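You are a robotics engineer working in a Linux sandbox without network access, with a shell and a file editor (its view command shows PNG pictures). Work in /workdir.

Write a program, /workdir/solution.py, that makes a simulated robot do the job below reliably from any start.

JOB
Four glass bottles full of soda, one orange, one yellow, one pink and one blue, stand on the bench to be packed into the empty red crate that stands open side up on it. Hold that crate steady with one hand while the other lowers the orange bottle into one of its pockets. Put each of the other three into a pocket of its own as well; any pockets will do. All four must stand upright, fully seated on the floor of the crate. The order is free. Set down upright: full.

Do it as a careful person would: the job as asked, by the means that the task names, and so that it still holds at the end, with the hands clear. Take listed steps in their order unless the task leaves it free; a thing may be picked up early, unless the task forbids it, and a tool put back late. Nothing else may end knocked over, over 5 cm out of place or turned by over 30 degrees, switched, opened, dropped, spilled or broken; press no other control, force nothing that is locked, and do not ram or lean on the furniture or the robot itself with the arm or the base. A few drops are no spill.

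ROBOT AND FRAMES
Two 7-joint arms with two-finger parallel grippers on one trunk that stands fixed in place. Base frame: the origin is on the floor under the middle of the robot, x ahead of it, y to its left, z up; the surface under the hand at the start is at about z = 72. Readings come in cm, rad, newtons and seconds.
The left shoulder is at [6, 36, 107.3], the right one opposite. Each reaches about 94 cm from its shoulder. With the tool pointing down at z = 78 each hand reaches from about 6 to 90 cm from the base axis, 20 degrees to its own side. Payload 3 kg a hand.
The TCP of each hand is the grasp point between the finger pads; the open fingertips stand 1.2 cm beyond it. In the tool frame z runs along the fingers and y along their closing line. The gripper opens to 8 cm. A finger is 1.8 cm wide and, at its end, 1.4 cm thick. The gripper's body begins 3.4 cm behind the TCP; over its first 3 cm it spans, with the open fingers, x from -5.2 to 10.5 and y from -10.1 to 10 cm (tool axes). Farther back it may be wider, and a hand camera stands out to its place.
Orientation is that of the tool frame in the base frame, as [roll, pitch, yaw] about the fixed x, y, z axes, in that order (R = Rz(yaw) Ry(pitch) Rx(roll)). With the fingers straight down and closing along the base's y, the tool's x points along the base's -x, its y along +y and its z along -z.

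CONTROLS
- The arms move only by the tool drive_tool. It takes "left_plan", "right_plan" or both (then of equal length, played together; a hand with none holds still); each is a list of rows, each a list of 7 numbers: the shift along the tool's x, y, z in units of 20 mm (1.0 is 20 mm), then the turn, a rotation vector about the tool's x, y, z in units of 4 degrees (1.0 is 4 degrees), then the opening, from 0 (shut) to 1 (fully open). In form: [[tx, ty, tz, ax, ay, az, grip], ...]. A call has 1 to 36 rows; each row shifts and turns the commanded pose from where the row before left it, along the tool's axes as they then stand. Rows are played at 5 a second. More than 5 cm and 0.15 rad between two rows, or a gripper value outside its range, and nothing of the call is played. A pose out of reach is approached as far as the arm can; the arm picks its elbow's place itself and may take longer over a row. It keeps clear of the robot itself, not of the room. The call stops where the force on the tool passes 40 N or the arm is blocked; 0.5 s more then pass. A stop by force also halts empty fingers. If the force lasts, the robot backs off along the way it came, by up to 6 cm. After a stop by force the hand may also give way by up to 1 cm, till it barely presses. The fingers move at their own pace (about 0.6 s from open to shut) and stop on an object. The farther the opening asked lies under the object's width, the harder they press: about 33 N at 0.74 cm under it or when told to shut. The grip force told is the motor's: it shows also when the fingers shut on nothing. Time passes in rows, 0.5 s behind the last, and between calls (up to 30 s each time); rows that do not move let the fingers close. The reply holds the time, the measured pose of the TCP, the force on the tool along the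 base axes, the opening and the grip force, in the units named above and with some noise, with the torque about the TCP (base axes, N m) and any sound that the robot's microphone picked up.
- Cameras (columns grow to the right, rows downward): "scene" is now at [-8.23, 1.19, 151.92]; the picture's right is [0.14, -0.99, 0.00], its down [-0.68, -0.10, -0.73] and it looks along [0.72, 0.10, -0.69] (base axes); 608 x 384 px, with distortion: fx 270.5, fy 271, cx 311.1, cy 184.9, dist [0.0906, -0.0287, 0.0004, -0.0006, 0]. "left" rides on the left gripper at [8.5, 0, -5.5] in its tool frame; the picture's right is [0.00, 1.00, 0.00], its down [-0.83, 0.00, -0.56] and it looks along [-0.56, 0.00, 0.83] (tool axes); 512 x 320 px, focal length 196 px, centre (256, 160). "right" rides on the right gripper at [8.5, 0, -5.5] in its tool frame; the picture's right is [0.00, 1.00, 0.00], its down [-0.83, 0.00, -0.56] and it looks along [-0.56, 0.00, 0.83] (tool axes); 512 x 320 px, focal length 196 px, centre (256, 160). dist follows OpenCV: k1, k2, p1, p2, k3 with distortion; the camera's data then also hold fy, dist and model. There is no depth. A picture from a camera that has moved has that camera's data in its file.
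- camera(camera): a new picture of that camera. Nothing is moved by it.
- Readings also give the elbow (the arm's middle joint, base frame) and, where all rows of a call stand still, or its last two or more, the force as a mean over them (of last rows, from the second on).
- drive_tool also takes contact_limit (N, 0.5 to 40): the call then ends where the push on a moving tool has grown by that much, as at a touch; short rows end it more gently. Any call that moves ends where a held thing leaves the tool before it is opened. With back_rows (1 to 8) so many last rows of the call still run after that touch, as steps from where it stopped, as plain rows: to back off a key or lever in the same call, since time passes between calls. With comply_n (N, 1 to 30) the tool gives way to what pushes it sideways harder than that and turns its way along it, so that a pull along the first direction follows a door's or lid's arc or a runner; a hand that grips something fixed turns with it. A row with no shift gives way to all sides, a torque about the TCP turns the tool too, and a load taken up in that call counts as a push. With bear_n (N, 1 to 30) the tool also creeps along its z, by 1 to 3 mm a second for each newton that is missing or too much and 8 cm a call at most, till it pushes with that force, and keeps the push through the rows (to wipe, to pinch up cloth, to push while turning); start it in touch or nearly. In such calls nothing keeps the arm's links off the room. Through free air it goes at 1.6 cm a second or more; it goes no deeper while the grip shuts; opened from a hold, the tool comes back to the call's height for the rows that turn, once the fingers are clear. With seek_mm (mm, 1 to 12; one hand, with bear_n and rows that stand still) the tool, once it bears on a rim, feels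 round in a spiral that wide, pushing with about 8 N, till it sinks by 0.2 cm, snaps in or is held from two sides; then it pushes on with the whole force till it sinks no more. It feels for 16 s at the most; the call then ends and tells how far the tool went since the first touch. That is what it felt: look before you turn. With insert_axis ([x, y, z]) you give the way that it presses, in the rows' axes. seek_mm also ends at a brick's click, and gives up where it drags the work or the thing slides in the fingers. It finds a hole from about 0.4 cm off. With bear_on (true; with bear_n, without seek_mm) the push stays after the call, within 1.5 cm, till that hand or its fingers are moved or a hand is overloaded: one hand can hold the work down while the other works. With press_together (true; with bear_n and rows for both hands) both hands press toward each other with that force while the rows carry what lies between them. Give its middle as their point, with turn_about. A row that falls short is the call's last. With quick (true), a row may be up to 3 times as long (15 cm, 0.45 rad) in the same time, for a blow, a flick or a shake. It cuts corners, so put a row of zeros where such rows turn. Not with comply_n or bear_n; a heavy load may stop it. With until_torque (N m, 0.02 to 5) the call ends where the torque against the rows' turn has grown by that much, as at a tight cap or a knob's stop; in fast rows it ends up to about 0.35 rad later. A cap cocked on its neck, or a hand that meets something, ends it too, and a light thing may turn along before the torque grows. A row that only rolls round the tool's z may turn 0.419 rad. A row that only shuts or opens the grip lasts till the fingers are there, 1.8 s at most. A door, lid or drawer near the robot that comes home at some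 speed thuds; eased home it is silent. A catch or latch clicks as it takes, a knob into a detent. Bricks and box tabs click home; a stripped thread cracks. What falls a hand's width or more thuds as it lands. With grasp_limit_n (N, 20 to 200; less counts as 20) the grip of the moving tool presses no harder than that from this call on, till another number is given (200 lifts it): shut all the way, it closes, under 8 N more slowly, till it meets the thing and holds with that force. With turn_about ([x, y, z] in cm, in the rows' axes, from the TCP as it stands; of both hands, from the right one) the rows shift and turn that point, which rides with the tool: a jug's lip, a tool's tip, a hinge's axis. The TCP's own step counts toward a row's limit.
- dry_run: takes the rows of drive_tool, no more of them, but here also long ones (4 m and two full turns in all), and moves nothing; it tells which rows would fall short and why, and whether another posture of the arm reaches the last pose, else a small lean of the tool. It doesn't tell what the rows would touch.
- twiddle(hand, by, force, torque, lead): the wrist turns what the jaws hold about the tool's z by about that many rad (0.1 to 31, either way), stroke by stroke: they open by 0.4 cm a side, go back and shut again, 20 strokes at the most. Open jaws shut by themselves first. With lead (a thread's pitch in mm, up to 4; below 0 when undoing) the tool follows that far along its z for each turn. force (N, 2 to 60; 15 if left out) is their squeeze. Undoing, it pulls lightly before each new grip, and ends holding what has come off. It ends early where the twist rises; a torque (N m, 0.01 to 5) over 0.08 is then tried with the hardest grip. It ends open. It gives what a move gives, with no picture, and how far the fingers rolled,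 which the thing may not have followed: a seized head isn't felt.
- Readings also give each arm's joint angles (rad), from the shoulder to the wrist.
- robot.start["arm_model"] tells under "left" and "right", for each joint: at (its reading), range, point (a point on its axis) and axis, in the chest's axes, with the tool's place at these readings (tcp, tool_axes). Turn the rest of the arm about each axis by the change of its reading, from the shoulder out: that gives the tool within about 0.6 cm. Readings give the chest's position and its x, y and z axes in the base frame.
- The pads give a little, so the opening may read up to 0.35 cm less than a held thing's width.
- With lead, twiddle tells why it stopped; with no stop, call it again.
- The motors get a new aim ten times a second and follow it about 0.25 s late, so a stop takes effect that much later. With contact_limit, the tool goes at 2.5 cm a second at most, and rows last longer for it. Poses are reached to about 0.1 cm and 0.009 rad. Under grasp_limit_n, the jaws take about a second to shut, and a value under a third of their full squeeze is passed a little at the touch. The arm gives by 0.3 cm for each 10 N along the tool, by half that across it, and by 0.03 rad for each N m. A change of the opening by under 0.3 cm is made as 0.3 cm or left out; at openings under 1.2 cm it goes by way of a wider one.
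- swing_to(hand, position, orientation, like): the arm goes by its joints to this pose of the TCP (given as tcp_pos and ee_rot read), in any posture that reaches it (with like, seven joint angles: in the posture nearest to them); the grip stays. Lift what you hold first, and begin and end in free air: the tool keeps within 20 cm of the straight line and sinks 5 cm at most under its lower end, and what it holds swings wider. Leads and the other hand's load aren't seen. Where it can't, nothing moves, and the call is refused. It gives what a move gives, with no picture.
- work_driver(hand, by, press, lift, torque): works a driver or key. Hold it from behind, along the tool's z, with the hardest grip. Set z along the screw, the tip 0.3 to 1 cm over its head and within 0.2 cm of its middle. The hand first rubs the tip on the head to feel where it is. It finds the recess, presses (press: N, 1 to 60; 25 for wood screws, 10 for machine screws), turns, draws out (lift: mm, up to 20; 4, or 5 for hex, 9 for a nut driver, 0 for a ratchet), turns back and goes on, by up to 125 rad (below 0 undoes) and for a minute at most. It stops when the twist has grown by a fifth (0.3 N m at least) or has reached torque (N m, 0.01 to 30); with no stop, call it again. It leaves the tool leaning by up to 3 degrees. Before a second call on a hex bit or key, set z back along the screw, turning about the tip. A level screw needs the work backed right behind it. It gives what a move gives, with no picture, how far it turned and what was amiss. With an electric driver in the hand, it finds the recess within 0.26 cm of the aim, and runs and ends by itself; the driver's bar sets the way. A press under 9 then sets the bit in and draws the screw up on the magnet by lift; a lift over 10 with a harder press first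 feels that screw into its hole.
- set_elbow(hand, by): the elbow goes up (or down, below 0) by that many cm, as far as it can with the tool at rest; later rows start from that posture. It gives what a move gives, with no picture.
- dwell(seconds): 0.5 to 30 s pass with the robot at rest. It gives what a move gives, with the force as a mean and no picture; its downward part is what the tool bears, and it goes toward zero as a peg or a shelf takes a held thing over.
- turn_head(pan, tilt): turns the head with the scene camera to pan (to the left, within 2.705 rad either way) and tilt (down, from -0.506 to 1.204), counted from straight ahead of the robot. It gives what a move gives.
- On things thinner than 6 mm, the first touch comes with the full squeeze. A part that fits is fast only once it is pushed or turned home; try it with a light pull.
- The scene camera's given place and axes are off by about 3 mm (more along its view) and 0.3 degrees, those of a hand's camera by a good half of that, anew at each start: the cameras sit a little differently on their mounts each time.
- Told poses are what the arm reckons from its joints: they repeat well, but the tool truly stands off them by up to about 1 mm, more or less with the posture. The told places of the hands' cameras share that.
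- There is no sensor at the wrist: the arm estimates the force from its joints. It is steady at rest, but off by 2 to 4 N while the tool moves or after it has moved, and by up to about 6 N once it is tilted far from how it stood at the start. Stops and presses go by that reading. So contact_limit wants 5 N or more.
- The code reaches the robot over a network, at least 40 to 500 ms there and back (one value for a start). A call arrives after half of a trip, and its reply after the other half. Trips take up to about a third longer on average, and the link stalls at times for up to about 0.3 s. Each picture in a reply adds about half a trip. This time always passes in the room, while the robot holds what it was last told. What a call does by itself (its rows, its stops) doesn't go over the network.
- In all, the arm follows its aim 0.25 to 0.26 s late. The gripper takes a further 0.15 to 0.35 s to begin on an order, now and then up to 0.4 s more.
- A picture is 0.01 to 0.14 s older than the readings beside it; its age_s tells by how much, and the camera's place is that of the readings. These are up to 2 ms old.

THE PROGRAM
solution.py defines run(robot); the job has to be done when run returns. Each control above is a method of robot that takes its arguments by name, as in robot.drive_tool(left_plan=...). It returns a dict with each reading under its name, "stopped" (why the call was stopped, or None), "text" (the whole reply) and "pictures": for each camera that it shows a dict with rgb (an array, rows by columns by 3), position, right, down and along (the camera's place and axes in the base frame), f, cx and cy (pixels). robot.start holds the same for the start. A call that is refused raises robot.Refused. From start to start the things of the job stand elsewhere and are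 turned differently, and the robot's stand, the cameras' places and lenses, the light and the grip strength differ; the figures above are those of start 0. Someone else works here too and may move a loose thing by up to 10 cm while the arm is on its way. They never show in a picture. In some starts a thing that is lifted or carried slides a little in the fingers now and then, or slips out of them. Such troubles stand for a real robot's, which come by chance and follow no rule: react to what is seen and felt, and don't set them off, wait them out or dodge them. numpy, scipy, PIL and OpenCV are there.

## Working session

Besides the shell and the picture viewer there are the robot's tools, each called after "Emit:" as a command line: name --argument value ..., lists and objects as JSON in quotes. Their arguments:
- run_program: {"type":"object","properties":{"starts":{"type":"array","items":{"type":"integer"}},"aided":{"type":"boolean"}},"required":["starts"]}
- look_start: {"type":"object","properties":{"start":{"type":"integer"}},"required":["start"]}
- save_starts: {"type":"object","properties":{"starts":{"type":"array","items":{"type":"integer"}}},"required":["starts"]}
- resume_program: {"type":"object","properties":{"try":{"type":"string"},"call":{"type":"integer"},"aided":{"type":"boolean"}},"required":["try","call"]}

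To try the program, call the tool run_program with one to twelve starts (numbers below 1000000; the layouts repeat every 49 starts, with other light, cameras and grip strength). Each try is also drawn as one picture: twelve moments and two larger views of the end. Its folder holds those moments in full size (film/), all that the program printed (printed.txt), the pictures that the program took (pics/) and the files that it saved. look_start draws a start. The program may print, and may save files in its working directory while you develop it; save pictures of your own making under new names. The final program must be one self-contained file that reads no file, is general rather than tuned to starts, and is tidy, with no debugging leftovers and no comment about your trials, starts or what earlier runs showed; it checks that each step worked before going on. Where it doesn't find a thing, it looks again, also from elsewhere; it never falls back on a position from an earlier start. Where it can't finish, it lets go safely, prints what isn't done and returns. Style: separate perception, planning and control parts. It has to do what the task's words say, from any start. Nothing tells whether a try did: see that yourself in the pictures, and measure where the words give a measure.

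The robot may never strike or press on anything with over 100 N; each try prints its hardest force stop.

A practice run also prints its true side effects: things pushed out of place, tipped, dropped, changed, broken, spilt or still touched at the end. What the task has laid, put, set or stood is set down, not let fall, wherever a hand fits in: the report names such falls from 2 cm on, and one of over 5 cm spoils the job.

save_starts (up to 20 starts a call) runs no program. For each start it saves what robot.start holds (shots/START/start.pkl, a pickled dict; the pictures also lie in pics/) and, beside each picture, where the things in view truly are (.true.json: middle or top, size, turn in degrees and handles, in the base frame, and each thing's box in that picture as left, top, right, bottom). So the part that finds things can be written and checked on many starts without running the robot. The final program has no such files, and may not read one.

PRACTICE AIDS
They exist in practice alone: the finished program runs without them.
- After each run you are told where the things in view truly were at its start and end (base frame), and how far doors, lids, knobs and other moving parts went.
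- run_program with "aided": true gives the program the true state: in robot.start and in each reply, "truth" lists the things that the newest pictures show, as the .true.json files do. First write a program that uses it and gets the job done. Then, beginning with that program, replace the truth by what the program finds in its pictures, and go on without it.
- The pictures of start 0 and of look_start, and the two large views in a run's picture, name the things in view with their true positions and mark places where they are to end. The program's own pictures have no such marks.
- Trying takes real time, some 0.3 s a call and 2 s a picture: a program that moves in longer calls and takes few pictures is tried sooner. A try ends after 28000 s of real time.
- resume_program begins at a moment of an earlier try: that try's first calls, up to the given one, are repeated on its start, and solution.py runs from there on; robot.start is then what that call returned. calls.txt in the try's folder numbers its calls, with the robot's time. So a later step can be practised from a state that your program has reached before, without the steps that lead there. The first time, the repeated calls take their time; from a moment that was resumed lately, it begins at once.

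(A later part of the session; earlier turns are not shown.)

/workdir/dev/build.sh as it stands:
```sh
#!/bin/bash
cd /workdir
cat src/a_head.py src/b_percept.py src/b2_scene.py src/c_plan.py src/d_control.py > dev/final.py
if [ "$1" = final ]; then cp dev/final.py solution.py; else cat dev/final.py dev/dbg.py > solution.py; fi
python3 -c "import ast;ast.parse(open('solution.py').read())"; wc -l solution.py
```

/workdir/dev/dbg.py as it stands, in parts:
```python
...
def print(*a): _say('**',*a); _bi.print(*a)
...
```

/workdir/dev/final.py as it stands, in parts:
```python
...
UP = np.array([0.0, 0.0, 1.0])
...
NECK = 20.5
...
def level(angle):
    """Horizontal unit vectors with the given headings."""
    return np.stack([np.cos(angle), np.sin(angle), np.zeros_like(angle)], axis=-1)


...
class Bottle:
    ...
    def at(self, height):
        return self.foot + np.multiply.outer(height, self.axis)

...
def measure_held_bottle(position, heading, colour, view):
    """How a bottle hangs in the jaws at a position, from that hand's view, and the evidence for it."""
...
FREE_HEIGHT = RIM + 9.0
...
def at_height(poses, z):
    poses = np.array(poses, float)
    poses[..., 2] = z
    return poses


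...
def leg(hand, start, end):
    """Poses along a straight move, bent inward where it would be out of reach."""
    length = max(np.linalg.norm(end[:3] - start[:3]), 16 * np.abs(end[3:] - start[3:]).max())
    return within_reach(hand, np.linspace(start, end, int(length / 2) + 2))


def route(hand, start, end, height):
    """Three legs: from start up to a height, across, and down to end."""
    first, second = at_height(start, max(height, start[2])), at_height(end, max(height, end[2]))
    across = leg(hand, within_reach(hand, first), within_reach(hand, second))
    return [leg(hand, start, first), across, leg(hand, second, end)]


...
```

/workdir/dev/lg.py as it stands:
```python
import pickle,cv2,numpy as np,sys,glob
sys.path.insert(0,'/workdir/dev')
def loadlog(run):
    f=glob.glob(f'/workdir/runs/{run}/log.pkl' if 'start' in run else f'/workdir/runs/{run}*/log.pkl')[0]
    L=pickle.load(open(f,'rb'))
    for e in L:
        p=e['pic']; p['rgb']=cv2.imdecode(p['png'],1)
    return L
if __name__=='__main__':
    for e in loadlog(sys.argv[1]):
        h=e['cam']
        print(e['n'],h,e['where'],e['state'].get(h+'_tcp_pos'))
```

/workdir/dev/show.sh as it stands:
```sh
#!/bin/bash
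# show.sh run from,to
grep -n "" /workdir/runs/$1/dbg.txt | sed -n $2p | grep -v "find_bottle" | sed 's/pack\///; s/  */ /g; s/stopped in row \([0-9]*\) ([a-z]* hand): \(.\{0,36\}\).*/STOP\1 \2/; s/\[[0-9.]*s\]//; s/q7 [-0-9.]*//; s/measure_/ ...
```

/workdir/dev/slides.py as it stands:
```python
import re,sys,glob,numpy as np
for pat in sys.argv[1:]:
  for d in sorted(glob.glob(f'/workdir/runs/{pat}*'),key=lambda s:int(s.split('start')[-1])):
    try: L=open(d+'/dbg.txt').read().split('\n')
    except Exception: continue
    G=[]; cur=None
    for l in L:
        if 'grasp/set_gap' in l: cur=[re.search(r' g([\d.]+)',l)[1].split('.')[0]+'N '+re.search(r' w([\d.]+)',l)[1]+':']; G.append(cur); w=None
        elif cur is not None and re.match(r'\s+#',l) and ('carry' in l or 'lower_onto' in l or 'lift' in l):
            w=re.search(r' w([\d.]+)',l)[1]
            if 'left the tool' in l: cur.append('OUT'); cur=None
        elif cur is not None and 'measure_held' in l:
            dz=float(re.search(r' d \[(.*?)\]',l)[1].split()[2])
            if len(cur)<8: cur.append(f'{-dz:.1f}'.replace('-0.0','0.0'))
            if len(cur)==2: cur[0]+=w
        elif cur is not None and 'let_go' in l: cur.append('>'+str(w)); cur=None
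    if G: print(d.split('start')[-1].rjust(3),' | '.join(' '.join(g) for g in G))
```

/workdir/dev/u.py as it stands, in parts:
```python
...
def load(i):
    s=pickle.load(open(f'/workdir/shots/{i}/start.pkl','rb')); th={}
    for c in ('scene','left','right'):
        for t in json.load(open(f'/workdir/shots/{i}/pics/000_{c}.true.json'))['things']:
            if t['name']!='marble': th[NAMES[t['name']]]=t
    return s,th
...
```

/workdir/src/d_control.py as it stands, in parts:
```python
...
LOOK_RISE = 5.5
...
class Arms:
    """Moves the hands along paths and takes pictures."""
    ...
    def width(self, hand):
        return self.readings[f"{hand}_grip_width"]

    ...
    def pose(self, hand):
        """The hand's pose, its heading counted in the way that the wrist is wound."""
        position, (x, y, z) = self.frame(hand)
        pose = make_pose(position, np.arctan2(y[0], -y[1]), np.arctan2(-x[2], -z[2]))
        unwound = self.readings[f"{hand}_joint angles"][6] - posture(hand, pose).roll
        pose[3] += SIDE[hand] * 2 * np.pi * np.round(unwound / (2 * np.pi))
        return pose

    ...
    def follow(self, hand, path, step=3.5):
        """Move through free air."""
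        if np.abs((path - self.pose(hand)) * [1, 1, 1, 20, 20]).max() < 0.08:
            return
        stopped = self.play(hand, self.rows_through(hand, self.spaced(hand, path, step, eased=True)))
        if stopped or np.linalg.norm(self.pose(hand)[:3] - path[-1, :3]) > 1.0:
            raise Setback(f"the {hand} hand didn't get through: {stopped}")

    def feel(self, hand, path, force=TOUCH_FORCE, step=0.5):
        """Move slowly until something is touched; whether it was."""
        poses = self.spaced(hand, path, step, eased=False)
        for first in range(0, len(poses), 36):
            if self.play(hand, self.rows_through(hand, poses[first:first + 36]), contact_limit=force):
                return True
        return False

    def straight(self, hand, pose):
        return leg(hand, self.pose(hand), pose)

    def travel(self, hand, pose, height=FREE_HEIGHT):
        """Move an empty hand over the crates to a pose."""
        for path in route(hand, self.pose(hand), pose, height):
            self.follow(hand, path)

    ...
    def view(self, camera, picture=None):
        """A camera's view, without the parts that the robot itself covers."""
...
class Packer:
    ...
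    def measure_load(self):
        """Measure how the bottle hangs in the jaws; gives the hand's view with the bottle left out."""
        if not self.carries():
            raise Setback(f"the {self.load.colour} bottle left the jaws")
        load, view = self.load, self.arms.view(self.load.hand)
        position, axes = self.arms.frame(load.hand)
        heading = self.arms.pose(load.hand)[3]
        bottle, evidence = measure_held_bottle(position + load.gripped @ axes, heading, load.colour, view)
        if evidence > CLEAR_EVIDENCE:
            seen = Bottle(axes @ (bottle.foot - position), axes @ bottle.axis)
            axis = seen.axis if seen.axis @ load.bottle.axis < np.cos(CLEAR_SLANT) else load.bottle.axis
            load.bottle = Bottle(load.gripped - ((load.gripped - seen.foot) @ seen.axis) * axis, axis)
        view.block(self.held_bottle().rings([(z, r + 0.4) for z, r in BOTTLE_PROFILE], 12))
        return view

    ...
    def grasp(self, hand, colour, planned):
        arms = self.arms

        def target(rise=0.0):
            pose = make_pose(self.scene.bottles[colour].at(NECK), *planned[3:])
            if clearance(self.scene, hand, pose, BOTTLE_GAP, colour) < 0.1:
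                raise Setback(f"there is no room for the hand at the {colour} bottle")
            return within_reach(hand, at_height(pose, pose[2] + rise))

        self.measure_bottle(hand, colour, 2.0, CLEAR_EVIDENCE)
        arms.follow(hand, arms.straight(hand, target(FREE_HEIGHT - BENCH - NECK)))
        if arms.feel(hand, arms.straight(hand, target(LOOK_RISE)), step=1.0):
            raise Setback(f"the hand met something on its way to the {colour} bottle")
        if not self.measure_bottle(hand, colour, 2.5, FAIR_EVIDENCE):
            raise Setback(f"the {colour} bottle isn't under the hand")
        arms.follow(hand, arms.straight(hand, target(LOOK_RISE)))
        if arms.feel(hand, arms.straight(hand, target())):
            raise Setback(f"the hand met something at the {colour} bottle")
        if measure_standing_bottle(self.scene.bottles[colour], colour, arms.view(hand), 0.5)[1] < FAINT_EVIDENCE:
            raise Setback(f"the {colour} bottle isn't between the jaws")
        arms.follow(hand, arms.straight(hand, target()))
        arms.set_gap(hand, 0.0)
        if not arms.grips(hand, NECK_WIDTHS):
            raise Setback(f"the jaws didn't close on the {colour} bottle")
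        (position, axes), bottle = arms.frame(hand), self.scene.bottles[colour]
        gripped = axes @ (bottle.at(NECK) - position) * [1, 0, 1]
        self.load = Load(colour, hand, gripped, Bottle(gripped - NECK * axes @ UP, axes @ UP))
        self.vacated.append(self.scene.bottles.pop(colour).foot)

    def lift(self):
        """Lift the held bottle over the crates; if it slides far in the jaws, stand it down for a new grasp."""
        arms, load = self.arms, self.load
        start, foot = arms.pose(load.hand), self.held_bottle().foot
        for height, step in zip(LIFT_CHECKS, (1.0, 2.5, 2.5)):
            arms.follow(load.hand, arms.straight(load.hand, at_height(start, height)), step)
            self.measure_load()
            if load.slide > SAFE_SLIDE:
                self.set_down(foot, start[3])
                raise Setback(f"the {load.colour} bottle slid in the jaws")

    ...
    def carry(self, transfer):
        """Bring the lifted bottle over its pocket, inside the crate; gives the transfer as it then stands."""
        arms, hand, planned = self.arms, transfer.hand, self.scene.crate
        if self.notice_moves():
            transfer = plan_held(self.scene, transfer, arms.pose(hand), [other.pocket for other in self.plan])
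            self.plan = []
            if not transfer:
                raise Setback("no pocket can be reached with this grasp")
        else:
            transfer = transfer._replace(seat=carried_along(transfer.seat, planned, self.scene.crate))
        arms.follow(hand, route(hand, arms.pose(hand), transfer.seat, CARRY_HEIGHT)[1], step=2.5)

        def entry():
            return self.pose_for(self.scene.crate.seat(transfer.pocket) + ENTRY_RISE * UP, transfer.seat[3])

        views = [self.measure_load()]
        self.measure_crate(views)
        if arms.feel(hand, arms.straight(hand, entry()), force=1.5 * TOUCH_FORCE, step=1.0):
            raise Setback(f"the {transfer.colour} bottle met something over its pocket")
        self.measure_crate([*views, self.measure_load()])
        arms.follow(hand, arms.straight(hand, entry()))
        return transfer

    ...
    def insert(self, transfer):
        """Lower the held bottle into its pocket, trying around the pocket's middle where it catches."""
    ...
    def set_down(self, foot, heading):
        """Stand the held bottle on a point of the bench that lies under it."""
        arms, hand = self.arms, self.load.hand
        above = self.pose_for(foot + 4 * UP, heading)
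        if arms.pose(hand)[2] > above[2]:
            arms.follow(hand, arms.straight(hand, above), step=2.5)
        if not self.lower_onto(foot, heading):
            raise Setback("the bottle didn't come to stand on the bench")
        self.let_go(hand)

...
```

Emit:
run_program --starts '[40,41,42,43,44,45,46,47,48]' --aided true

```text
start 40: the program ran to its end; ended at 398 s after 185 calls; force stops 0; side effects: none; picture: runs/012_start40/film.png
truly, at the start (base frame, cm): spare crate middle [53.3, 1.5, 89.5], turned -1.0 degrees; full orange soda middle [46.4, 33.9, 83.4], turned -146.0 degrees; full lemon soda middle [59.0, 28.0, 83.4], turned -90.0 degrees; full rose soda middle [55.2, -41.8, 83.4], turned 53.0 degrees; full blueberry soda middle [59.0, -33.0, 83.4], turned -90.0 degrees
truly, at the end (base frame, cm): spare crate middle [53.3, 1.6, 89.5], turned -1.0 degrees; full orange soda middle [43.3, 5.1, 84.2], turned -147.0 degrees; full lemon soda middle [50.1, -2.1, 84.2], turned -90.0 degrees; full rose soda middle [50.0, 5.1, 84.2], turned 70.0 degrees; full blueberry soda middle [56.8, 4.9, 84.2], turned -72.0 degrees; seat pad middle [66.0, 70.2, 107.3], its own corners [[58.9, 91.4, 107.3], [48.7, 58.0, 107.5], [72.4, 49.8, 107.3], [82.7, 83.2, 107.4]], 100% lying open
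truly, parts that move: marble slides from 0 (shut) to 53 (open) mm: 53 at the start, 53 to 53 on the way, 53 at the end
INJECT far
Setback: the orange bottle isn't where it was.
The orange bottle stands in pocket (1, 2).
The yellow bottle stands in pocket (2, 1).
The pink bottle stands in pocket (2, 2).
The blue bottle stands in pocket (3, 2).
All four are packed.

start 41: the program ran to its end; ended at 437 s after 187 calls; force stops 0; side effects: none; picture: runs/012_start41/film.png
truly, at the start (base frame, cm): spare crate middle [64.0, 3.0, 89.5], turned -90.0 degrees; full orange soda middle [51.4, 33.1, 83.4], turned -9.0 degrees; full lemon soda middle [62.9, 30.8, 83.4], turned -167.0 degrees; full rose soda middle [48.6, -39.6, 83.4], turned 96.0 degrees; full blueberry soda middle [57.5, -43.6, 83.4], turned 169.0 degrees; marble middle [48.6, -39.6, 92.3], slid to 5.3 (shut 0.0, open 5.3)
truly, at the end (base frame, cm): spare crate middle [63.9, 2.8, 89.5], turned -91.0 degrees; full orange soda middle [67.2, 6.2, 84.2], turned -3.0 degrees; full lemon soda middle [60.5, -7.5, 84.2], turned 131.0 degrees; full rose soda middle [67.4, -0.5, 84.2], turned 97.0 degrees; full blueberry soda middle [60.8, 6.3, 84.2], turned -172.0 degrees
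truly, parts that move: marble slides from 0 (shut) to 53 (open) mm: 53 at the start, 53 to 53 on the way, 53 at the end
The orange bottle stands in pocket (2, 2).
INJECT grasp
The yellow bottle stands in pocket (4, 1).
The pink bottle stands in pocket (3, 2).
The blue bottle stands in pocket (2, 1).
All four are packed.

start 42: the program ran to its end; ended at 518 s after 237 calls; force stops 0; side effects: none; picture: runs/012_start42/film.png
truly, at the start (base frame, cm): spare crate middle [66.8, 5.4, 89.5], turned -87.0 degrees; full orange soda middle [59.2, 36.1, 83.4], turned -7.0 degrees; full lemon soda middle [53.5, 44.2, 83.4], turned 177.0 degrees; full rose soda middle [60.5, -30.3, 83.4], turned -92.0 degrees; full blueberry soda middle [55.4, -41.4, 83.4], turned 118.0 degrees
truly, at the end (base frame, cm): spare crate middle [66.8, 5.4, 89.5], turned -87.0 degrees; full orange soda middle [69.9, 8.9, 84.2], turned 29.0 degrees; full lemon soda middle [70.4, 2.5, 84.2], turned 174.0 degrees; full rose soda middle [63.7, 1.9, 84.2], turned -97.0 degrees; full blueberry soda middle [64.0, -4.9, 84.2], turned 117.0 degrees
truly, parts that move: marble slides from 0 (shut) to 53 (open) mm: 53 at the start, 53 to 53 on the way, 53 at the end
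INJECT hold
Setback: the hand met something on its way to the rim.
The orange bottle stands in pocket (2, 2).
The yellow bottle stands in pocket (3, 2).
The pink bottle stands in pocket (3, 1).
The blue bottle stands in pocket (4, 1).
All four are packed.

start 43: the program ran to its end; ended at 368 s after 170 calls; force stops 0; side effects: none; picture: runs/012_start43/film.png
truly, at the start (base frame, cm): spare crate middle [59.0, 1.1, 89.5], turned -96.0 degrees; full orange soda middle [41.2, 33.7, 83.4], turned -87.0 degrees; full lemon soda middle [78.9, 35.3, 83.4], turned -159.0 degrees; full rose soda middle [47.7, -37.3, 83.4], turned 94.0 degrees; full blueberry soda middle [61.7, -29.8, 83.4], turned -72.0 degrees; marble middle [41.2, 33.7, 92.3], slid to 5.3 (shut 0.0, open 5.3)
truly, at the end (base frame, cm): spare crate middle [59.0, 1.0, 89.5], turned -96.0 degrees; full orange soda middle [57.0, 11.4, 84.2], turned -89.0 degrees; full lemon soda middle [62.9, 4.1, 84.2], turned -159.0 degrees; full rose soda middle [55.3, -1.8, 84.2], turned 99.0 degrees; full blueberry soda middle [61.3, -9.8, 84.2], turned 174.0 degrees
truly, parts that move: marble slides from 0 (shut) to 53 (open) mm: 53 at the start, 53 to 53 on the way, 53 at the end
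The orange bottle stands in pocket (4, 2).
INJECT lift
The yellow bottle stands in pocket (3, 1).
The pink bottle stands in pocket (2, 2).
The blue bottle stands in pocket (1, 1).
All four are packed.

start 44: the program ran to its end; ended at 443 s after 223 calls; force stops 0; side effects: none; picture: runs/012_start44/film.png
truly, at the start (base frame, cm): spare crate middle [59.0, 8.0, 89.5], turned -90.0 degrees; full orange soda middle [38.1, 25.2, 83.4], turned -2.0 degrees; full lemon soda middle [58.9, 45.6, 83.4], turned -116.0 degrees; full rose soda middle [40.0, -40.7, 83.4], turned 87.0 degrees; full blueberry soda middle [38.7, -31.1, 83.4], turned 84.0 degrees
truly, at the end (base frame, cm): spare crate middle [59.0, 7.9, 89.5], turned -90.0 degrees; full orange soda middle [62.6, 18.0, 84.2], turned 46.0 degrees; full lemon soda middle [62.3, 11.0, 84.2], turned -114.0 degrees; full rose soda middle [55.7, 4.8, 84.2], turned 81.0 degrees; full blueberry soda middle [55.9, -2.1, 84.2], turned 81.0 degrees
truly, parts that move: marble slides from 0 (shut) to 53 (open) mm: 53 at the start, 53 to 53 on the way, 53 at the end
The orange bottle stands in pocket (1, 2).
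The yellow bottle stands in pocket (2, 2).
INJECT carry
Setback: the crate isn't where it was.
The pink bottle stands in pocket (3, 1).
The blue bottle stands in pocket (4, 1).
All four are packed.

start 45: the program ran to its end; ended at 558 s after 307 calls; force stops 0; side effects: none; picture: runs/012_start45/film.png
truly, at the start (base frame, cm): spare crate middle [67.2, -11.4, 89.5], turned 88.0 degrees; full orange soda middle [58.1, 36.4, 83.4], turned -6.0 degrees; full lemon soda middle [78.8, 24.6, 83.4], turned 18.0 degrees; full rose soda middle [55.6, -49.8, 83.4], turned 95.0 degrees; full blueberry soda middle [63.8, -49.0, 83.4], turned -9.0 degrees
truly, at the end (base frame, cm): spare crate middle [67.2, -11.4, 89.5], turned 88.0 degrees; full orange soda middle [70.9, -1.3, 84.2], turned 0.0 degrees; full lemon soda middle [64.4, -1.1, 84.2], turned 25.0 degrees; full rose soda middle [70.6, -14.9, 84.2], turned 95.0 degrees; full blueberry soda middle [63.8, -49.0, 83.4], turned -9.0 degrees
truly, parts that move: marble slides from 0 (shut) to 53 (open) mm: 53 at the start, 53 to 53 on the way, 53 at the end
The orange bottle stands in pocket (4, 1).
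The yellow bottle stands in pocket (4, 2).
The pink bottle stands in pocket (2, 1).
Setback: no way to pack the blue bottle was found.
Setback: no way to pack the blue bottle was found.
Setback: no way to pack the blue bottle was found.
Setback: no way to pack the blue bottle was found.
Setback: no way to pack the blue bottle was found.
Setback: no way to pack the blue bottle was found.
Setback: no way to pack the blue bottle was found.
Not done: not seen seated in the crate: blue.

start 46: the program ran to its end; ended at 412 s after 196 calls; force stops 0; side effects: none; picture: runs/012_start46/film.png
truly, at the start (base frame, cm): spare crate middle [57.2, 0.2, 89.5], turned -3.0 degrees; full orange soda middle [52.4, 44.9, 83.4], turned 146.0 degrees; full lemon soda middle [64.0, 33.0, 83.4], turned -90.0 degrees; full rose soda middle [51.6, -30.0, 83.4], turned -96.0 degrees; full blueberry soda middle [66.7, -26.8, 83.4], turned 74.0 degrees
truly, at the end (base frame, cm): spare crate middle [57.3, 0.3, 89.5], turned -3.0 degrees; full orange soda middle [47.2, 4.2, 84.2], turned 150.0 degrees; full lemon soda middle [53.8, -2.8, 84.2], turned -92.0 degrees; full rose soda middle [60.9, 3.8, 84.2], turned -93.0 degrees; full blueberry soda middle [67.6, 3.0, 84.2], turned 78.0 degrees
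truly, parts that move: marble slides from 0 (shut) to 53 (open) mm: 53 at the start, 53 to 53 on the way, 53 at the end
The orange bottle stands in pocket (1, 2).
The yellow bottle stands in pocket (2, 1).
INJECT late
Setback: the hand met something at the pink bottle.
The pink bottle stands in pocket (3, 2).
The blue bottle stands in pocket (4, 2).
All four are packed.

start 47: the program ran to its end; ended at 849 s after 444 calls; force stops 0; side effects: none; picture: runs/012_start47/film.png
truly, at the start (base frame, cm): spare crate middle [69.0, -2.0, 89.5], turned -90.0 degrees; full orange soda middle [48.0, 8.9, 83.4], turned 148.0 degrees; full lemon soda middle [69.0, 28.0, 83.4], turned -90.0 degrees; full rose soda middle [56.6, -45.8, 83.4], turned 163.0 degrees; full blueberry soda middle [57.2, -36.8, 83.4], turned -96.0 degrees; marble middle [48.0, 8.9, 92.3], slid to 5.3 (shut 0.0, open 5.3)
truly, at the end (base frame, cm): spare crate middle [69.0, -2.0, 89.5], turned -90.0 degrees; full orange soda middle [65.9, 1.8, 84.2], turned 9.0 degrees; full lemon soda middle [72.6, 1.4, 84.2], turned -10.0 degrees; full rose soda middle [72.2, -5.7, 84.2], turned 178.0 degrees; full blueberry soda middle [65.9, -12.3, 84.2], turned -99.0 degrees
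truly, parts that move: marble slides from 0 (shut) to 53 (open) mm: 53 at the start, 53 to 53 on the way, 53 at the end
The orange bottle stands in pocket (2, 1).
INJECT post
Setback: the yellow bottle doesn't go into its pocket.
Setback: the yellow bottle slid in the jaws.
Setback: the yellow bottle met something over its pocket.
Setback: the right hand didn't get through: stopped in row 9 (right hand): the held thing left the tool; the commanded pose is now the measured one.
Setback: the pink bottle slid in the jaws.
The pink bottle stands in pocket (3, 2).
The blue bottle stands in pocket (4, 1).
The yellow bottle stands in pocket (2, 2).
All four are packed.

start 48: the program ran to its end; ended at 526 s after 255 calls; force stops 0; side effects: none; picture: runs/012_start48/film.png
truly, at the start (base frame, cm): spare crate middle [56.0, 17.1, 89.5], turned -87.0 degrees; full orange soda middle [45.9, 55.1, 83.4], turned -175.0 degrees; full lemon soda middle [53.9, 44.6, 83.4], turned 71.0 degrees; full rose soda middle [64.4, -39.1, 83.4], turned 175.0 degrees; full blueberry soda middle [78.3, -31.3, 83.4], turned -87.0 degrees
truly, at the end (base frame, cm): spare crate middle [56.2, 17.1, 89.5], turned -87.0 degrees; full orange soda middle [59.6, 20.6, 84.2], turned 178.0 degrees; full lemon soda middle [53.7, 6.9, 84.2], turned 13.0 degrees; full rose soda middle [59.7, 13.8, 84.2], turned -180.0 degrees; full blueberry soda middle [52.7, 20.2, 84.2], turned 96.0 degrees
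truly, parts that move: marble slides from 0 (shut) to 53 (open) mm: 53 at the start, 53 to 53 on the way, 53 at the end
Setback: the orange bottle slid in the jaws.
The orange bottle stands in pocket (2, 2).
The yellow bottle stands in pocket (4, 1).
INJECT loss
The pink bottle left the jaws over its pocket.
The pink bottle stands in pocket (3, 2).
Setback: the blue bottle slid in the jaws.
The blue bottle stands in pocket (2, 1).
All four are packed.
```

```bash
cd /workdir; python3 dev/slides.py 012 | cut -c1-260; n=$(grep -n "met something over" runs/012_start47/dbg.txt | cut -d: -f1); dev/show.sh 012_start47 $((n-24)),$((n+3)) 190
```

```text
 40 44N 3.6:3.6 0.0 0.4 0.0 0.1 0.1 0.1 >3.6 | 43N 3.52:3.5 0.0 0.0 0.0 0.0 0.0 0.1 >3.5 | 43N 3.64:3.64 0.0 0.1 0.0 0.0 0.0 0.0 >3.64 | 44N 3.66:3.66 0.0 0.0 0.0 0.0 -0.1 -0.3 >3.66
 41 35N 3.63:3.63 0.3 0.4 0.5 0.4 0.4 0.5 >3.46 | 35N 3.66:3.66 0.1 0.1 0.0 0.1 0.1 0.0 >3.66 | 34N 3.66:3.66 -0.1 -0.1 -0.1 -0.1 0.0 -0.1 >3.66 | 34N 3.56:3.53 -0.1 0.0 0.0 0.0 0.0 0.1 >3.53
 42 21N 3.65:3.51 0.3 0.3 0.3 0.3 0.3 0.4 0.3 >3.49 | 21N 3.65:3.65 0.0 0.0 0.0 0.0 0.0 0.1 >3.61 | 22N 3.6:3.49 0.3 0.4 0.4 0.5 0.5 0.5 0.5 >3.47 | 21N 3.54:3.54 0.1 0.2 0.2 0.3 0.3 0.3 0.3 >3.51
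 43 30N 3.52:3.52 0.0 0.0 0.1 0.1 0.1 0.1 >3.5 | 29N 3.65:3.65 -0.1 0.0 0.0 0.0 0.0 0.0 >3.65 | 30N 3.7:3.7 0.1 0.1 0.1 0.0 0.1 0.0 >3.7 | 30N 3.65:3.65 0.1 0.1 0.2 0.2 0.2 0.1 >3.65
 44 34N 3.53:3.53 -0.1 -0.1 -0.1 -0.1 -0.1 0.0 0.0 >3.53 | 33N 3.63:3.63 -0.1 -0.3 -0.1 -0.1 0.0 0.0 >3.6 | 33N 3.53:3.53 0.1 0.0 0.0 0.1 0.1 0.1 >3.53 | 34N 3.56:3.56 0.1 0.0 0.1 0.1 0.1 0.2 >3.53 | 34N 3.6:3.56 0.1 0.1 0.3 0.2 0.2 0.2 >3.53
 45 22N 3.65:3.65 0.0 0.0 0.1 0.0 0.0 0.1 >3.59 | 22N 3.65:3.63 0.0 -0.1 -0.1 0.3 0.4 0.4 0.3 >3.48 | 22N 3.7:3.7 0.2 0.1 0.2 0.2 0.1 0.2 >3.7
 46 24N 3.71:3.71 0.0 0.0 0.1 0.0 0.1 0.0 >3.71 | 23N 3.57:3.57 0.0 0.0 0.0 0.1 0.1 0.1 >3.5 | 24N 3.53:3.53 0.1 0.1 0.1 0.3 0.1 -0.3 >3.53 | 24N 3.6:3.57 0.5 0.5 0.5 0.5 0.5 0.5 >3.53
 47 30N 3.59:3.55 0.1 0.1 0.1 0.1 0.1 0.1 >3.55 | 31N 3.63:3.63 0.0 0.0 0.1 0.1 0.1 0.2 0.3 >3.43 | 31N 3.63:3.39 3.0 3.0 >5.23 | 31N 3.59:3.51 0.1 0.2 0.2 0.8 0.9 0.8 >3.35 | 30N 3.67: OUT | 30N 3.59:3.35 2.4 2.5 >5.23 | 30N 3.55:3.55 0.1 0.7 0.7 0.8 1.0 0.6 
 48 28N 3.67:3.49 3.2 3.0 >5.2 | 27N 3.71:3.71 0.1 0.1 0.1 0.3 0.3 0.6 >3.53 | 27N 3.65:3.65 0.1 0.1 0.1 0.9 0.9 0.9 >3.37 | 28N 3.64:3.64 -0.1 -0.1 -0.1 0.1 0.1 >5.22 | 28N 3.6:3.4 2.3 2.2 >5.2 | 27N 3.53:3.53 0.0 -0.1 0.1 0.5 0.6 0.6 0.6 >3.35
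291: #219 t418.2 grasp/feel l n19 [69.1, 27.63, 97.91] F[0.6, -0.2, 0.2] w6.4 g0.2  
292: >220 standing yellow [68.86 27.67 72. ] ev 2.13 err [-0.04 -0.03 0. ] ttilt 0 (stale) 
293: #221 t419.4 grasp/follow l n1 [68.84, 27.66, 97.96] F[1.2, -0.1, -1.6] w6.4 g0.2  
294: #222 t422.3 grasp/feel l n11 [68.88, 27.64, 92.54] F[-0.1, 0.5, -0.2] w6.4 g0.1  
295: >223 standing yellow [68.96 27.54 72. ] ev 1.60 err [ 0.06 -0.16 0. ] ttilt 0 (stale) 
296: #224 t423.5 grasp/follow l n1 [68.89, 27.63, 92.58] F[0.2, 0.6, -0.4] w6.4 g0.1  
297: #225 t425.5 grasp/set_gap l n1 [68.84, 27.68, 92.59] F[2.1, 0.5, -0.5] w3.59 g31.3  
298: #226 t427.9 lift/follow l n9 [68.81, 27.73, 97.41] F[-0.8, -0.3, -7.5] w3.51 g28.6  
299: >227 held yellow d [-0.08 -0.03 -0.11] tilt 0.9 ev 1.76 err [-0.1 -0.12 4.71] ttilt 0 (stale) 
300: #228 t432.0 lift/follow l n11 [68.83, 27.71, 112.58] F[-0.3, -0.6, -9.0] w3.51 g28.6  
301: T yellow [68.9, 27.8, 103.3] tilt 1 yaw -62.0 in left [1.01 0.04 9.23]
302: >229 held yellow d [-0.08 -0.03 -0.19] tilt 0.6 ev 2.17 err [-0.08 -0.19 -0.1 ] ttilt 1 
303: #230 t436.0 lift/follow l n12 [68.92, 27.66, 130.44] F[-0.2, 0.9, -7.7] w3.51 g28.4  
304: T yellow [69.0, 27.7, 121.2] tilt 1 yaw -62.0 in left [0.95 0.06 9.19]
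305: >231 held yellow d [-0.06 -0.07 -0.19] tilt 0.4 ev 2.26 err [-0.09 -0.15 -0.14] ttilt 1 
306: >234 fit_crate 68.87 -2.01 -90.6 sup 0.81 sp [0.06 0.05] err [-0.13 -0.01] -0.6 
309: #235 t442.6 carry/follow l n19 [65.49, 4.98, 130.55] F[0.7, 2.2, -7.7] w3.35 g30.5  
310: T yellow [65.1, 5.1, 120.6] tilt 3 yaw 13.0 in left [1.39 0. 9.86]
311: >236 held yellow d [-0.08 -0.1 -0.75] tilt 1.6 ev 2.15 err [ 0.08 -0.05 -0.09] ttilt 3 
312: >236 fit_crate 68.98 -2.02 -90.2 sup 0.83 sp [0.06 0.05] err [-0.02 -0.02] -0.2 
313: #237 t451.2 carry/feel l n20 [70.96, 2.15, 116.82] F[0.9, -0.4, -5.3] w3.35 g30.4  STOP17 the force on the tool changed by as 
314: T yellow [70.5, 2.4, 106.9] tilt 4 yaw 13.0 in left [1.52 0.02 9.82]
315:** Setback: the yellow bottle met something over its pocket.
316: #238 t454.1 clear_hands/put_back/rise/follow l n11 [65.27, 5.06, 130.47] F[0.5, -0.4, -8.5] w3.35 g31.0  
317: T yellow [64.8, 5.3, 120.5] tilt 4 yaw 13.0 in left [1.52 0. 9.87]
318: >239 held yellow d [-0.05 -0.11 -0.86] tilt 2.3 ev 2.15 err [ 0.12 -0.17 -0.08] ttilt 4 
```

```bash
cd /workdir && for r in 41 42; do echo == $r; grep "lower_onto.*stopped\|measure_held" runs/012_start$r/dbg.txt | sed 's/stopped.*//; s/  */ /g; s/pack\/insert\/lower_onto\///; s/measure_held_bottle//; s/q7.*//; s/\[[0-9.]*s\]//' | cut -c1-120 | awk '/feel/||p{print} {p=/feel/}' | head -32; done
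```

```text
== 41
 #68 t161.3 feel l n16 [67.31, 6.2, 93.52] F[-0.3, -0.8, -5.7] w3.46 g34.6 
 >69  orange d [ 0.06 -0.05 -0.53] tilt 0.7 ev 1.24 err [ 0.07 -0.11 -0.31] ttilt 0 
 #107 t256.0 feel l n15 [60.47, -7.46, 93.44] F[0.6, 0.7, -4.0] w3.66 g34.8 
 >108  yellow d [-0.02 -0.09 -0.04] tilt 1.2 ev 1.61 err [ 0.01 -0.02 -0.01] ttilt 1 
 #145 t341.8 feel r n16 [67.34, -0.63, 93.45] F[0.5, -0.1, -4.8] w3.66 g35.7 
 >146  pink d [-0.07 -0.01 0.11] tilt 0.9 ev 1.33 err [0.05 0.05 0.15] ttilt 1 
 #180 t422.1 feel r n17 [60.63, 6.2, 93.45] F[0.6, 0.7, -6.8] w3.53 g33.2 
 >181  blue d [-0.03 0.04 -0.08] tilt 0.8 ev 1.15 err [-0.1 0.19 0.06] ttilt 1 
== 42
 #76 t179.6 feel l n35 [70.28, 9.46, 103.17] F[0.3, 1.2, -5.3] w3.49 g21.7 
 >77  orange d [ 0.09 -0.01 -0.37] tilt 4.8 ev 1.48 err [-0.47 0.22 -0.04] ttilt 3 
 #80 t186.6 feel l n19 [70.6, 9.08, 103.14] F[1.0, 0.0, -4.7] w3.49 g21.7 
 >81  orange d [ 0.2 0.16 -0.3 ] tilt 2.0 ev 1.96 err [-0.02 0.26 -0.03] ttilt 3 
 #84 t193.4 feel l n20 [69.8, 9.96, 103.24] F[-0.5, 0.1, -5.6] w3.49 g21.5 
 >85  orange d [ 0.26 0.06 -0.38] tilt 2.5 ev 1.89 err [-0.09 0.36 -0.1 ] ttilt 3 
 #88 t199.6 feel l n20 [70.7, 9.94, 103.23] F[-1.1, 1.2, -6.3] w3.49 g21.3 
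 >89  orange d [-0.03 -0.04 -0.75] tilt 0.7 ev 1.36 err [-0.06 -0.06 -0.49] ttilt 4 
 #92 t206.5 feel l n19 [69.9, 9.1, 103.13] F[-0.3, 0.0, -5.0] w3.49 g21.2 
 >93  orange d [ 0.22 0.13 -0.3 ] tilt 3.1 ev 1.78 err [-0.1 0.45 -0.03] ttilt 3 
 #96 t213.3 feel l n19 [70.71, 9.28, 103.15] F[0.6, 0.4, -3.6] w3.49 g20.9 
 >97  orange d [ 0.17 0.18 -0.3 ] tilt 1.2 ev 2.15 err [ 0.01 0.38 -0.02] ttilt 3 
 #101 t226.3 feel l n16 [69.93, 8.48, 93.72] F[-0.7, 0.1, -6.6] w3.49 g20.6 
 >102  orange d [ 0.1 0.11 -0.34] tilt 2.2 ev 1.16 err [-0.1 0.44 0.01] ttilt 3 
 #142 t318.2 feel l n16 [70.38, 2.44, 93.43] F[-1.4, 0.3, -5.6] w3.61 g20.6 
 >143  yellow d [-0.02 0.26 -0.07] tilt 0.3 ev 1.23 err [-0.11 0.29 0.03] ttilt 0 
 #177 t393.1 feel r n35 [63.53, 1.85, 103.27] F[1.4, -0.9, -5.6] w3.47 g22.3 
 >178  pink d [-0.06 -0.1 -0.45] tilt 3.5 ev 2.34 err [-0.02 0.07 -0.12] ttilt 3 
 #181 t400.1 feel r n19 [64.04, 2.11, 103.3] F[2.0, -0.4, -6.2] w3.47 g22.1 
 >182  pink d [-0.13 -0.14 -0.45] tilt 3.0 ev 2.27 err [ 0.02 0.06 -0.19] ttilt 3 
 #186 t413.4 feel r n15 [63.31, 1.42, 93.8] F[1.3, 0.5, -5.8] w3.47 g22.3 
 >187  pink d [-0.16 -0.1 -0.53] tilt 2.7 ev 1.61 err [ 0.02 0.11 -0.17] ttilt 3 
 #222 t486.4 feel r n35 [64.05, -5.15, 103.03] F[2.4, 0.7, -5.3] w3.51 g22.0 
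 >223  blue d [-0.07 -0.04 -0.3 ] tilt 2.9 ev 2.05 err [ 0.03 0.07 -0.18] ttilt 3 
 #226 t492.4 feel r n19 [64.35, -4.68, 103.1] F[2.4, -0.5, -4.5] w3.51 g21.5 
 >227  blue d [-0.05 -0.06 -0.3 ] tilt 2.3 ev 2.07 err [-0.06 0.08 -0.21] ttilt 2 
 #231 t505.0 feel r n16 [63.71, -5.45, 93.55] F[1.8, -0.9, -3.9] w3.51 g21.8 
 >232  blue d [-0.04 -0.01 -0.34] tilt 2.6 ev 1.60 err [ 0.06 -0.02 -0.2 ] ttilt 3 
```

```bash
cd /workdir && python3 - <<'E'
def sub(path, old, new):
    s=open(path).read(); assert s.count(old)==1,(path,old,s.count(old)); open(path,'w').write(s.replace(old,new))
D='src/d_control.py'
sub(D,'''    def travel(self, hand, pose, height=FREE_HEIGHT):
        """Move an empty hand over the crates to a pose."""
        for path in route(hand, self.pose(hand), pose, height):
''','''    def plumb(self, hand, pose):
        """The path from the hand's height to a pose, as close to the vertical through it as the arm reaches."""
        return leg(hand, at_height(pose, self.pose(hand)[2]), pose)

    def travel(self, hand, pose):
        """Move an empty hand over the crates to a pose."""
        for path in route(hand, self.pose(hand), pose, FREE_HEIGHT):
''')
sub(D,"arms.feel(hand, arms.straight(hand, target(LOOK_RISE)), step=1.0)","arms.feel(hand, arms.plumb(hand, target(LOOK_RISE)), step=1.0)")
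sub(D,"arms.follow(load.hand, arms.straight(load.hand, at_height(start, height)), step)","arms.follow(load.hand, arms.plumb(load.hand, at_height(start, height)), step)")
sub(D,"arms.feel(hand, arms.straight(hand, entry()), force","arms.feel(hand, arms.plumb(hand, entry()), force")
sub(D,"arms.follow(hand, arms.straight(hand, above), step=2.5)","arms.follow(hand, arms.plumb(hand, above), step=2.5)")
E
dev/build.sh; cat > dev/t24.py <<'E'
import sys,types,glob,re; sys.path.insert(0,'/workdir/dev')
from lg import *; from u import *
exec(open('/workdir/dev/final.py').read())
R=[]
for d in sorted(glob.glob('/workdir/runs/008_start*')+glob.glob('/workdir/runs/012_start*')):
    run=d.split('/')[-1]; L={e['n']:e for e in loadlog(run) if 'measure_load' in e['where']}; g=0; first=None
    for l in open(d+'/dbg.txt'):
        if 'grasp/set_gap' in l: g+=1; first=None
        m=re.search(r'>(\d+) measure_held_bottle (\w+) d \[(.*?)\] tilt ([\d.]+) ev (-?[\d.]+)',l)
        if m and int(m[1]) in L:
            e=L[int(m[1])]; c=m[2]; A=Arms(types.SimpleNamespace(start=e['state'])); pose=A.pose(e['cam'])
            if first is None: first=pose
            if c not in e['fresh']: continue
            b,ev=measure_held_bottle(pose[:3],pose[3],c,A.view(e['cam'],e['pic']))
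            F=np.array([level(pose[3]),level(pose[3]+np.pi/2),UP])
            R.append(dict(run=run,g=g,where=e['where'],z=pose[2],ev=ev,true=F@(np.array(e['truth'][c]['centre'])-pose[:3]),tilt=e['truth'][c]['tilt'],vis=F@(b.at(11.4)-pose[:3]),neck=F@(b.at(NECK)-pose[:3]),slant=F@b.axis,dlean=pose[4]-first[4],w=A.width(e['cam']),c=c))
pickle.dump(R,open('/workdir/dev/hang.pkl','wb')); print(len(R))
E
export OMP_NUM_THREADS=1 OPENBLAS_NUM_THREADS=1; timeout 560 python3 dev/t24.py
```

```text
1457 solution.py
377
```

```bash
cd /workdir && cat > dev/t25.py <<'E'
import pickle,numpy as np
np.set_printoptions(precision=2,suppress=True,linewidth=200)
R=pickle.load(open('/workdir/dev/hang.pkl','rb'))
for name,sel in (('high',lambda r:r['z']>120),('entry',lambda r:'carry' in r['where'] and r['z']<120),('caught',lambda r:'lower' in r['where'] and r['z']>100),('seated',lambda r:'lower' in r['where'] and r['z']<97)):
    S=[r for r in R if sel(r) and abs(r['dlean'])<0.02 and r['ev']>1.1]
    t=np.array([r['true'] for r in S]); v=np.array([r['vis'] for r in S]); s=np.array([-9.1*r['slant'] for r in S]); n=np.array([r['neck'] for r in S])
    print(name,len(S),'true ahead/aside mean',t[:,:2].mean(0),'sd',t[:,:2].std(0),'| vis err mean',(v-t)[:,:2].mean(0),'sd',(v-t)[:,:2].std(0),'max',np.abs(v-t)[:,:2].max(0),'| corr',np.corrcoef(t[:,0],v[:,0])[0,1].round(2),'fit on slant,neck,1',np.linalg.lstsq(np.c_[s[:,0],n[:,0],np.ones(len(S))],t[:,0],rcond=None)[0])
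S=[r for r in R if 'carry' in r['where'] and r['z']<120]
print('tilt | true ahead aside | vis ahead aside | slant deg | dlean')
for r in sorted(S,key=lambda r:-r['tilt'])[:16]: print(r['run'][4:],r['c'][0],r['tilt'],r['true'][:2],r['vis'][:2],np.degrees(r['slant'][:2]),round(np.degrees(r['dlean']),1))
print('vision slant vs true tilt:')
for t in range(5): print(t,np.sort([abs(np.degrees(r['slant'][0])) for r in R if r['tilt']==t and r['z']>105 and r['ev']>1.1]).round(1)[::-1][:25], sum(r['tilt']==t and r['z']>105 for r in R))
E
python3 dev/t25.py
```

```text
high 142 true ahead/aside mean [-0.13  0.01] sd [0.25 0.08] | vis err mean [-0.04 -0.01] sd [0.15 0.16] max [0.45 0.4 ] | corr 0.81 fit on slant,neck,1 [1.05 0.08 0.07]
entry 48 true ahead/aside mean [0.01 0.  ] sd [0.22 0.08] | vis err mean [-0.   -0.01] sd [0.17 0.15] max [0.52 0.37] | corr 0.67 fit on slant,neck,1 [0.74 0.61 0.01]
caught 15 true ahead/aside mean [0.05 0.04] sd [0.23 0.09] | vis err mean [-0.15  0.05] sd [0.2  0.11] max [0.5  0.32] | corr 0.82 fit on slant,neck,1 [ 0.58 -0.14  0.09]
seated 38 true ahead/aside mean [-0.05  0.  ] sd [0.19 0.07] | vis err mean [-0.01 -0.03] sd [0.26 0.13] max [0.9  0.33] | corr 0.17 fit on slant,neck,1 [ 0.21 -0.38 -0.01]
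tilt | true ahead aside | vis ahead aside | slant deg | dlean
start1 p 3 [ 0.49 -0.1 ] [0.32 0.25] [-1.55  0.  ] 1.0
start7 y 3 [0.37 0.02] [ 0.25 -0.03] [-1.55 -0.  ] 0.9
start41 b 3 [-0.43  0.08] [-0.55  0.  ] [ 3.43 -0.17] 0.2
start42 o 3 [ 0.2  -0.18] [ 0.35 -0.41] [-2.23  1.03] 0.3
start42 b 3 [-0.25  0.02] [-0.39  0.05] [2.92 0.  ] -3.0
start47 o 3 [0.11 0.  ] [0.09 0.  ] [-1.03 -0.  ] 0.0
start48 b 3 [0.27 0.03] [ 0.39 -0.02] [-1.72 -0.52] -0.3
start1 o 2 [0.15 0.08] [ 0.29 -0.  ] [-1.37  0.17] -0.3
start9 p 2 [0.18 0.12] [ 0.15 -0.02] [-0.69 -0.  ] -0.9
start41 y 2 [-0.31 -0.06] [-0.57  0.  ] [ 3.6  -0.17] -2.6
start42 p 2 [-0.17  0.01] [-0.3  -0.03] [2.58 0.34] -3.8
start44 o 2 [ 0.38 -0.09] [0.39 0.1 ] [-1.03  0.34] -0.0
start45 y 2 [-0.32 -0.02] [-0.3  -0.13] [2.58 0.34] -3.3
start48 y 2 [ 0.23 -0.03] [ 0.18 -0.08] [-0.69  0.34] -0.4
start1 b 1 [ 0.04 -0.01] [0.03 0.36] [-0.17 -0.69] -2.8
start10 o 1 [ 0.26 -0.04] [ 0.13 -0.26] [-0.34  0.69] -1.3
vision slant vs true tilt:
0 [3.8 2.4 2.2 1.9 1.7 1.5 1.5 1.5 1.5 1.4 1.4 1.4 1.4 1.4 1.4 1.4 1.4 1.2 1.2 1.  1.  1.  1.  1.  1. ] 63
1 [4.5 3.4 2.9 2.7 2.2 2.1 2.1 2.1 2.1 2.1 2.1 1.9 1.9 1.9 1.9 1.9 1.9 1.9 1.9 1.9 1.7 1.7 1.7 1.7 1.7] 134
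2 [3.6 2.9 2.6 2.6 2.6 2.6 2.4 2.4 2.4 2.2 2.2 2.2 1.4 1.  0.9 0.9 0.7 0.7 0.7 0.7 0.5 0.3 0.3 0. ] 24
3 [4.3 3.6 3.4 3.4 3.4 3.4 3.4 3.3 3.3 3.3 2.9 2.9 2.9 2.4 2.2 1.9 1.7 1.7 1.5 1.5 1.5 1.5 1.5 1.5 1.2] 28
4 [4.5 4.3 3.9 3.9 3.8 2.2] 6
```

```bash
cd /workdir && cat > dev/t26.py <<'E'
import pickle,numpy as np,itertools
np.set_printoptions(precision=2,suppress=True,linewidth=200)
R=pickle.load(open('/workdir/dev/hang.pkl','rb'))
def run(rule,runs):
    E=[]
    for k,S in itertools.groupby(R,key=lambda r:(r['run'],r['g'])):
        if not k[0].startswith(runs): continue
        est=0.0
        for r in S:
            if r['ev']>1.1: est=rule(est,r['slant'][0]-r['dlean'])
            if 'carry' in r['where'] and r['z']<120: E.append(-9.1*(est+r['dlean'])-r['true'][0])
    E=np.array(E); return f'n{len(E)} rms {np.sqrt((E**2).mean()):.3f} p90 {np.percentile(abs(E),90):.2f} max {abs(E).max():.2f}'
d3=np.radians(3)
for name,rule in [('rigid',lambda e,s:e),('deadband',lambda e,s:s if abs(s-e)>d3 else e),('latest',lambda e,s:s)]+[(f'blend{g}',lambda e,s,g=g:e+g*(s-e)) for g in (.25,.35,.5,.65)]:
    print(name.ljust(10),run(rule,'008'),'|',run(rule,'012'))
E
python3 dev/t26.py
```

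```text
rigid      n32 rms 0.282 p90 0.52 max 0.65 | n36 rms 0.364 p90 0.72 max 0.85
deadband   n32 rms 0.268 p90 0.52 max 0.65 | n36 rms 0.213 p90 0.35 max 0.48
latest     n32 rms 0.166 p90 0.24 max 0.52 | n36 rms 0.173 p90 0.27 max 0.40
blend0.25  n32 rms 0.191 p90 0.39 max 0.49 | n36 rms 0.189 p90 0.28 max 0.47
blend0.35  n32 rms 0.174 p90 0.35 max 0.44 | n36 rms 0.164 p90 0.25 max 0.38
blend0.5   n32 rms 0.163 p90 0.32 max 0.40 | n36 rms 0.153 p90 0.24 max 0.40
blend0.65  n32 rms 0.160 p90 0.30 max 0.43 | n36 rms 0.155 p90 0.25 max 0.42
```

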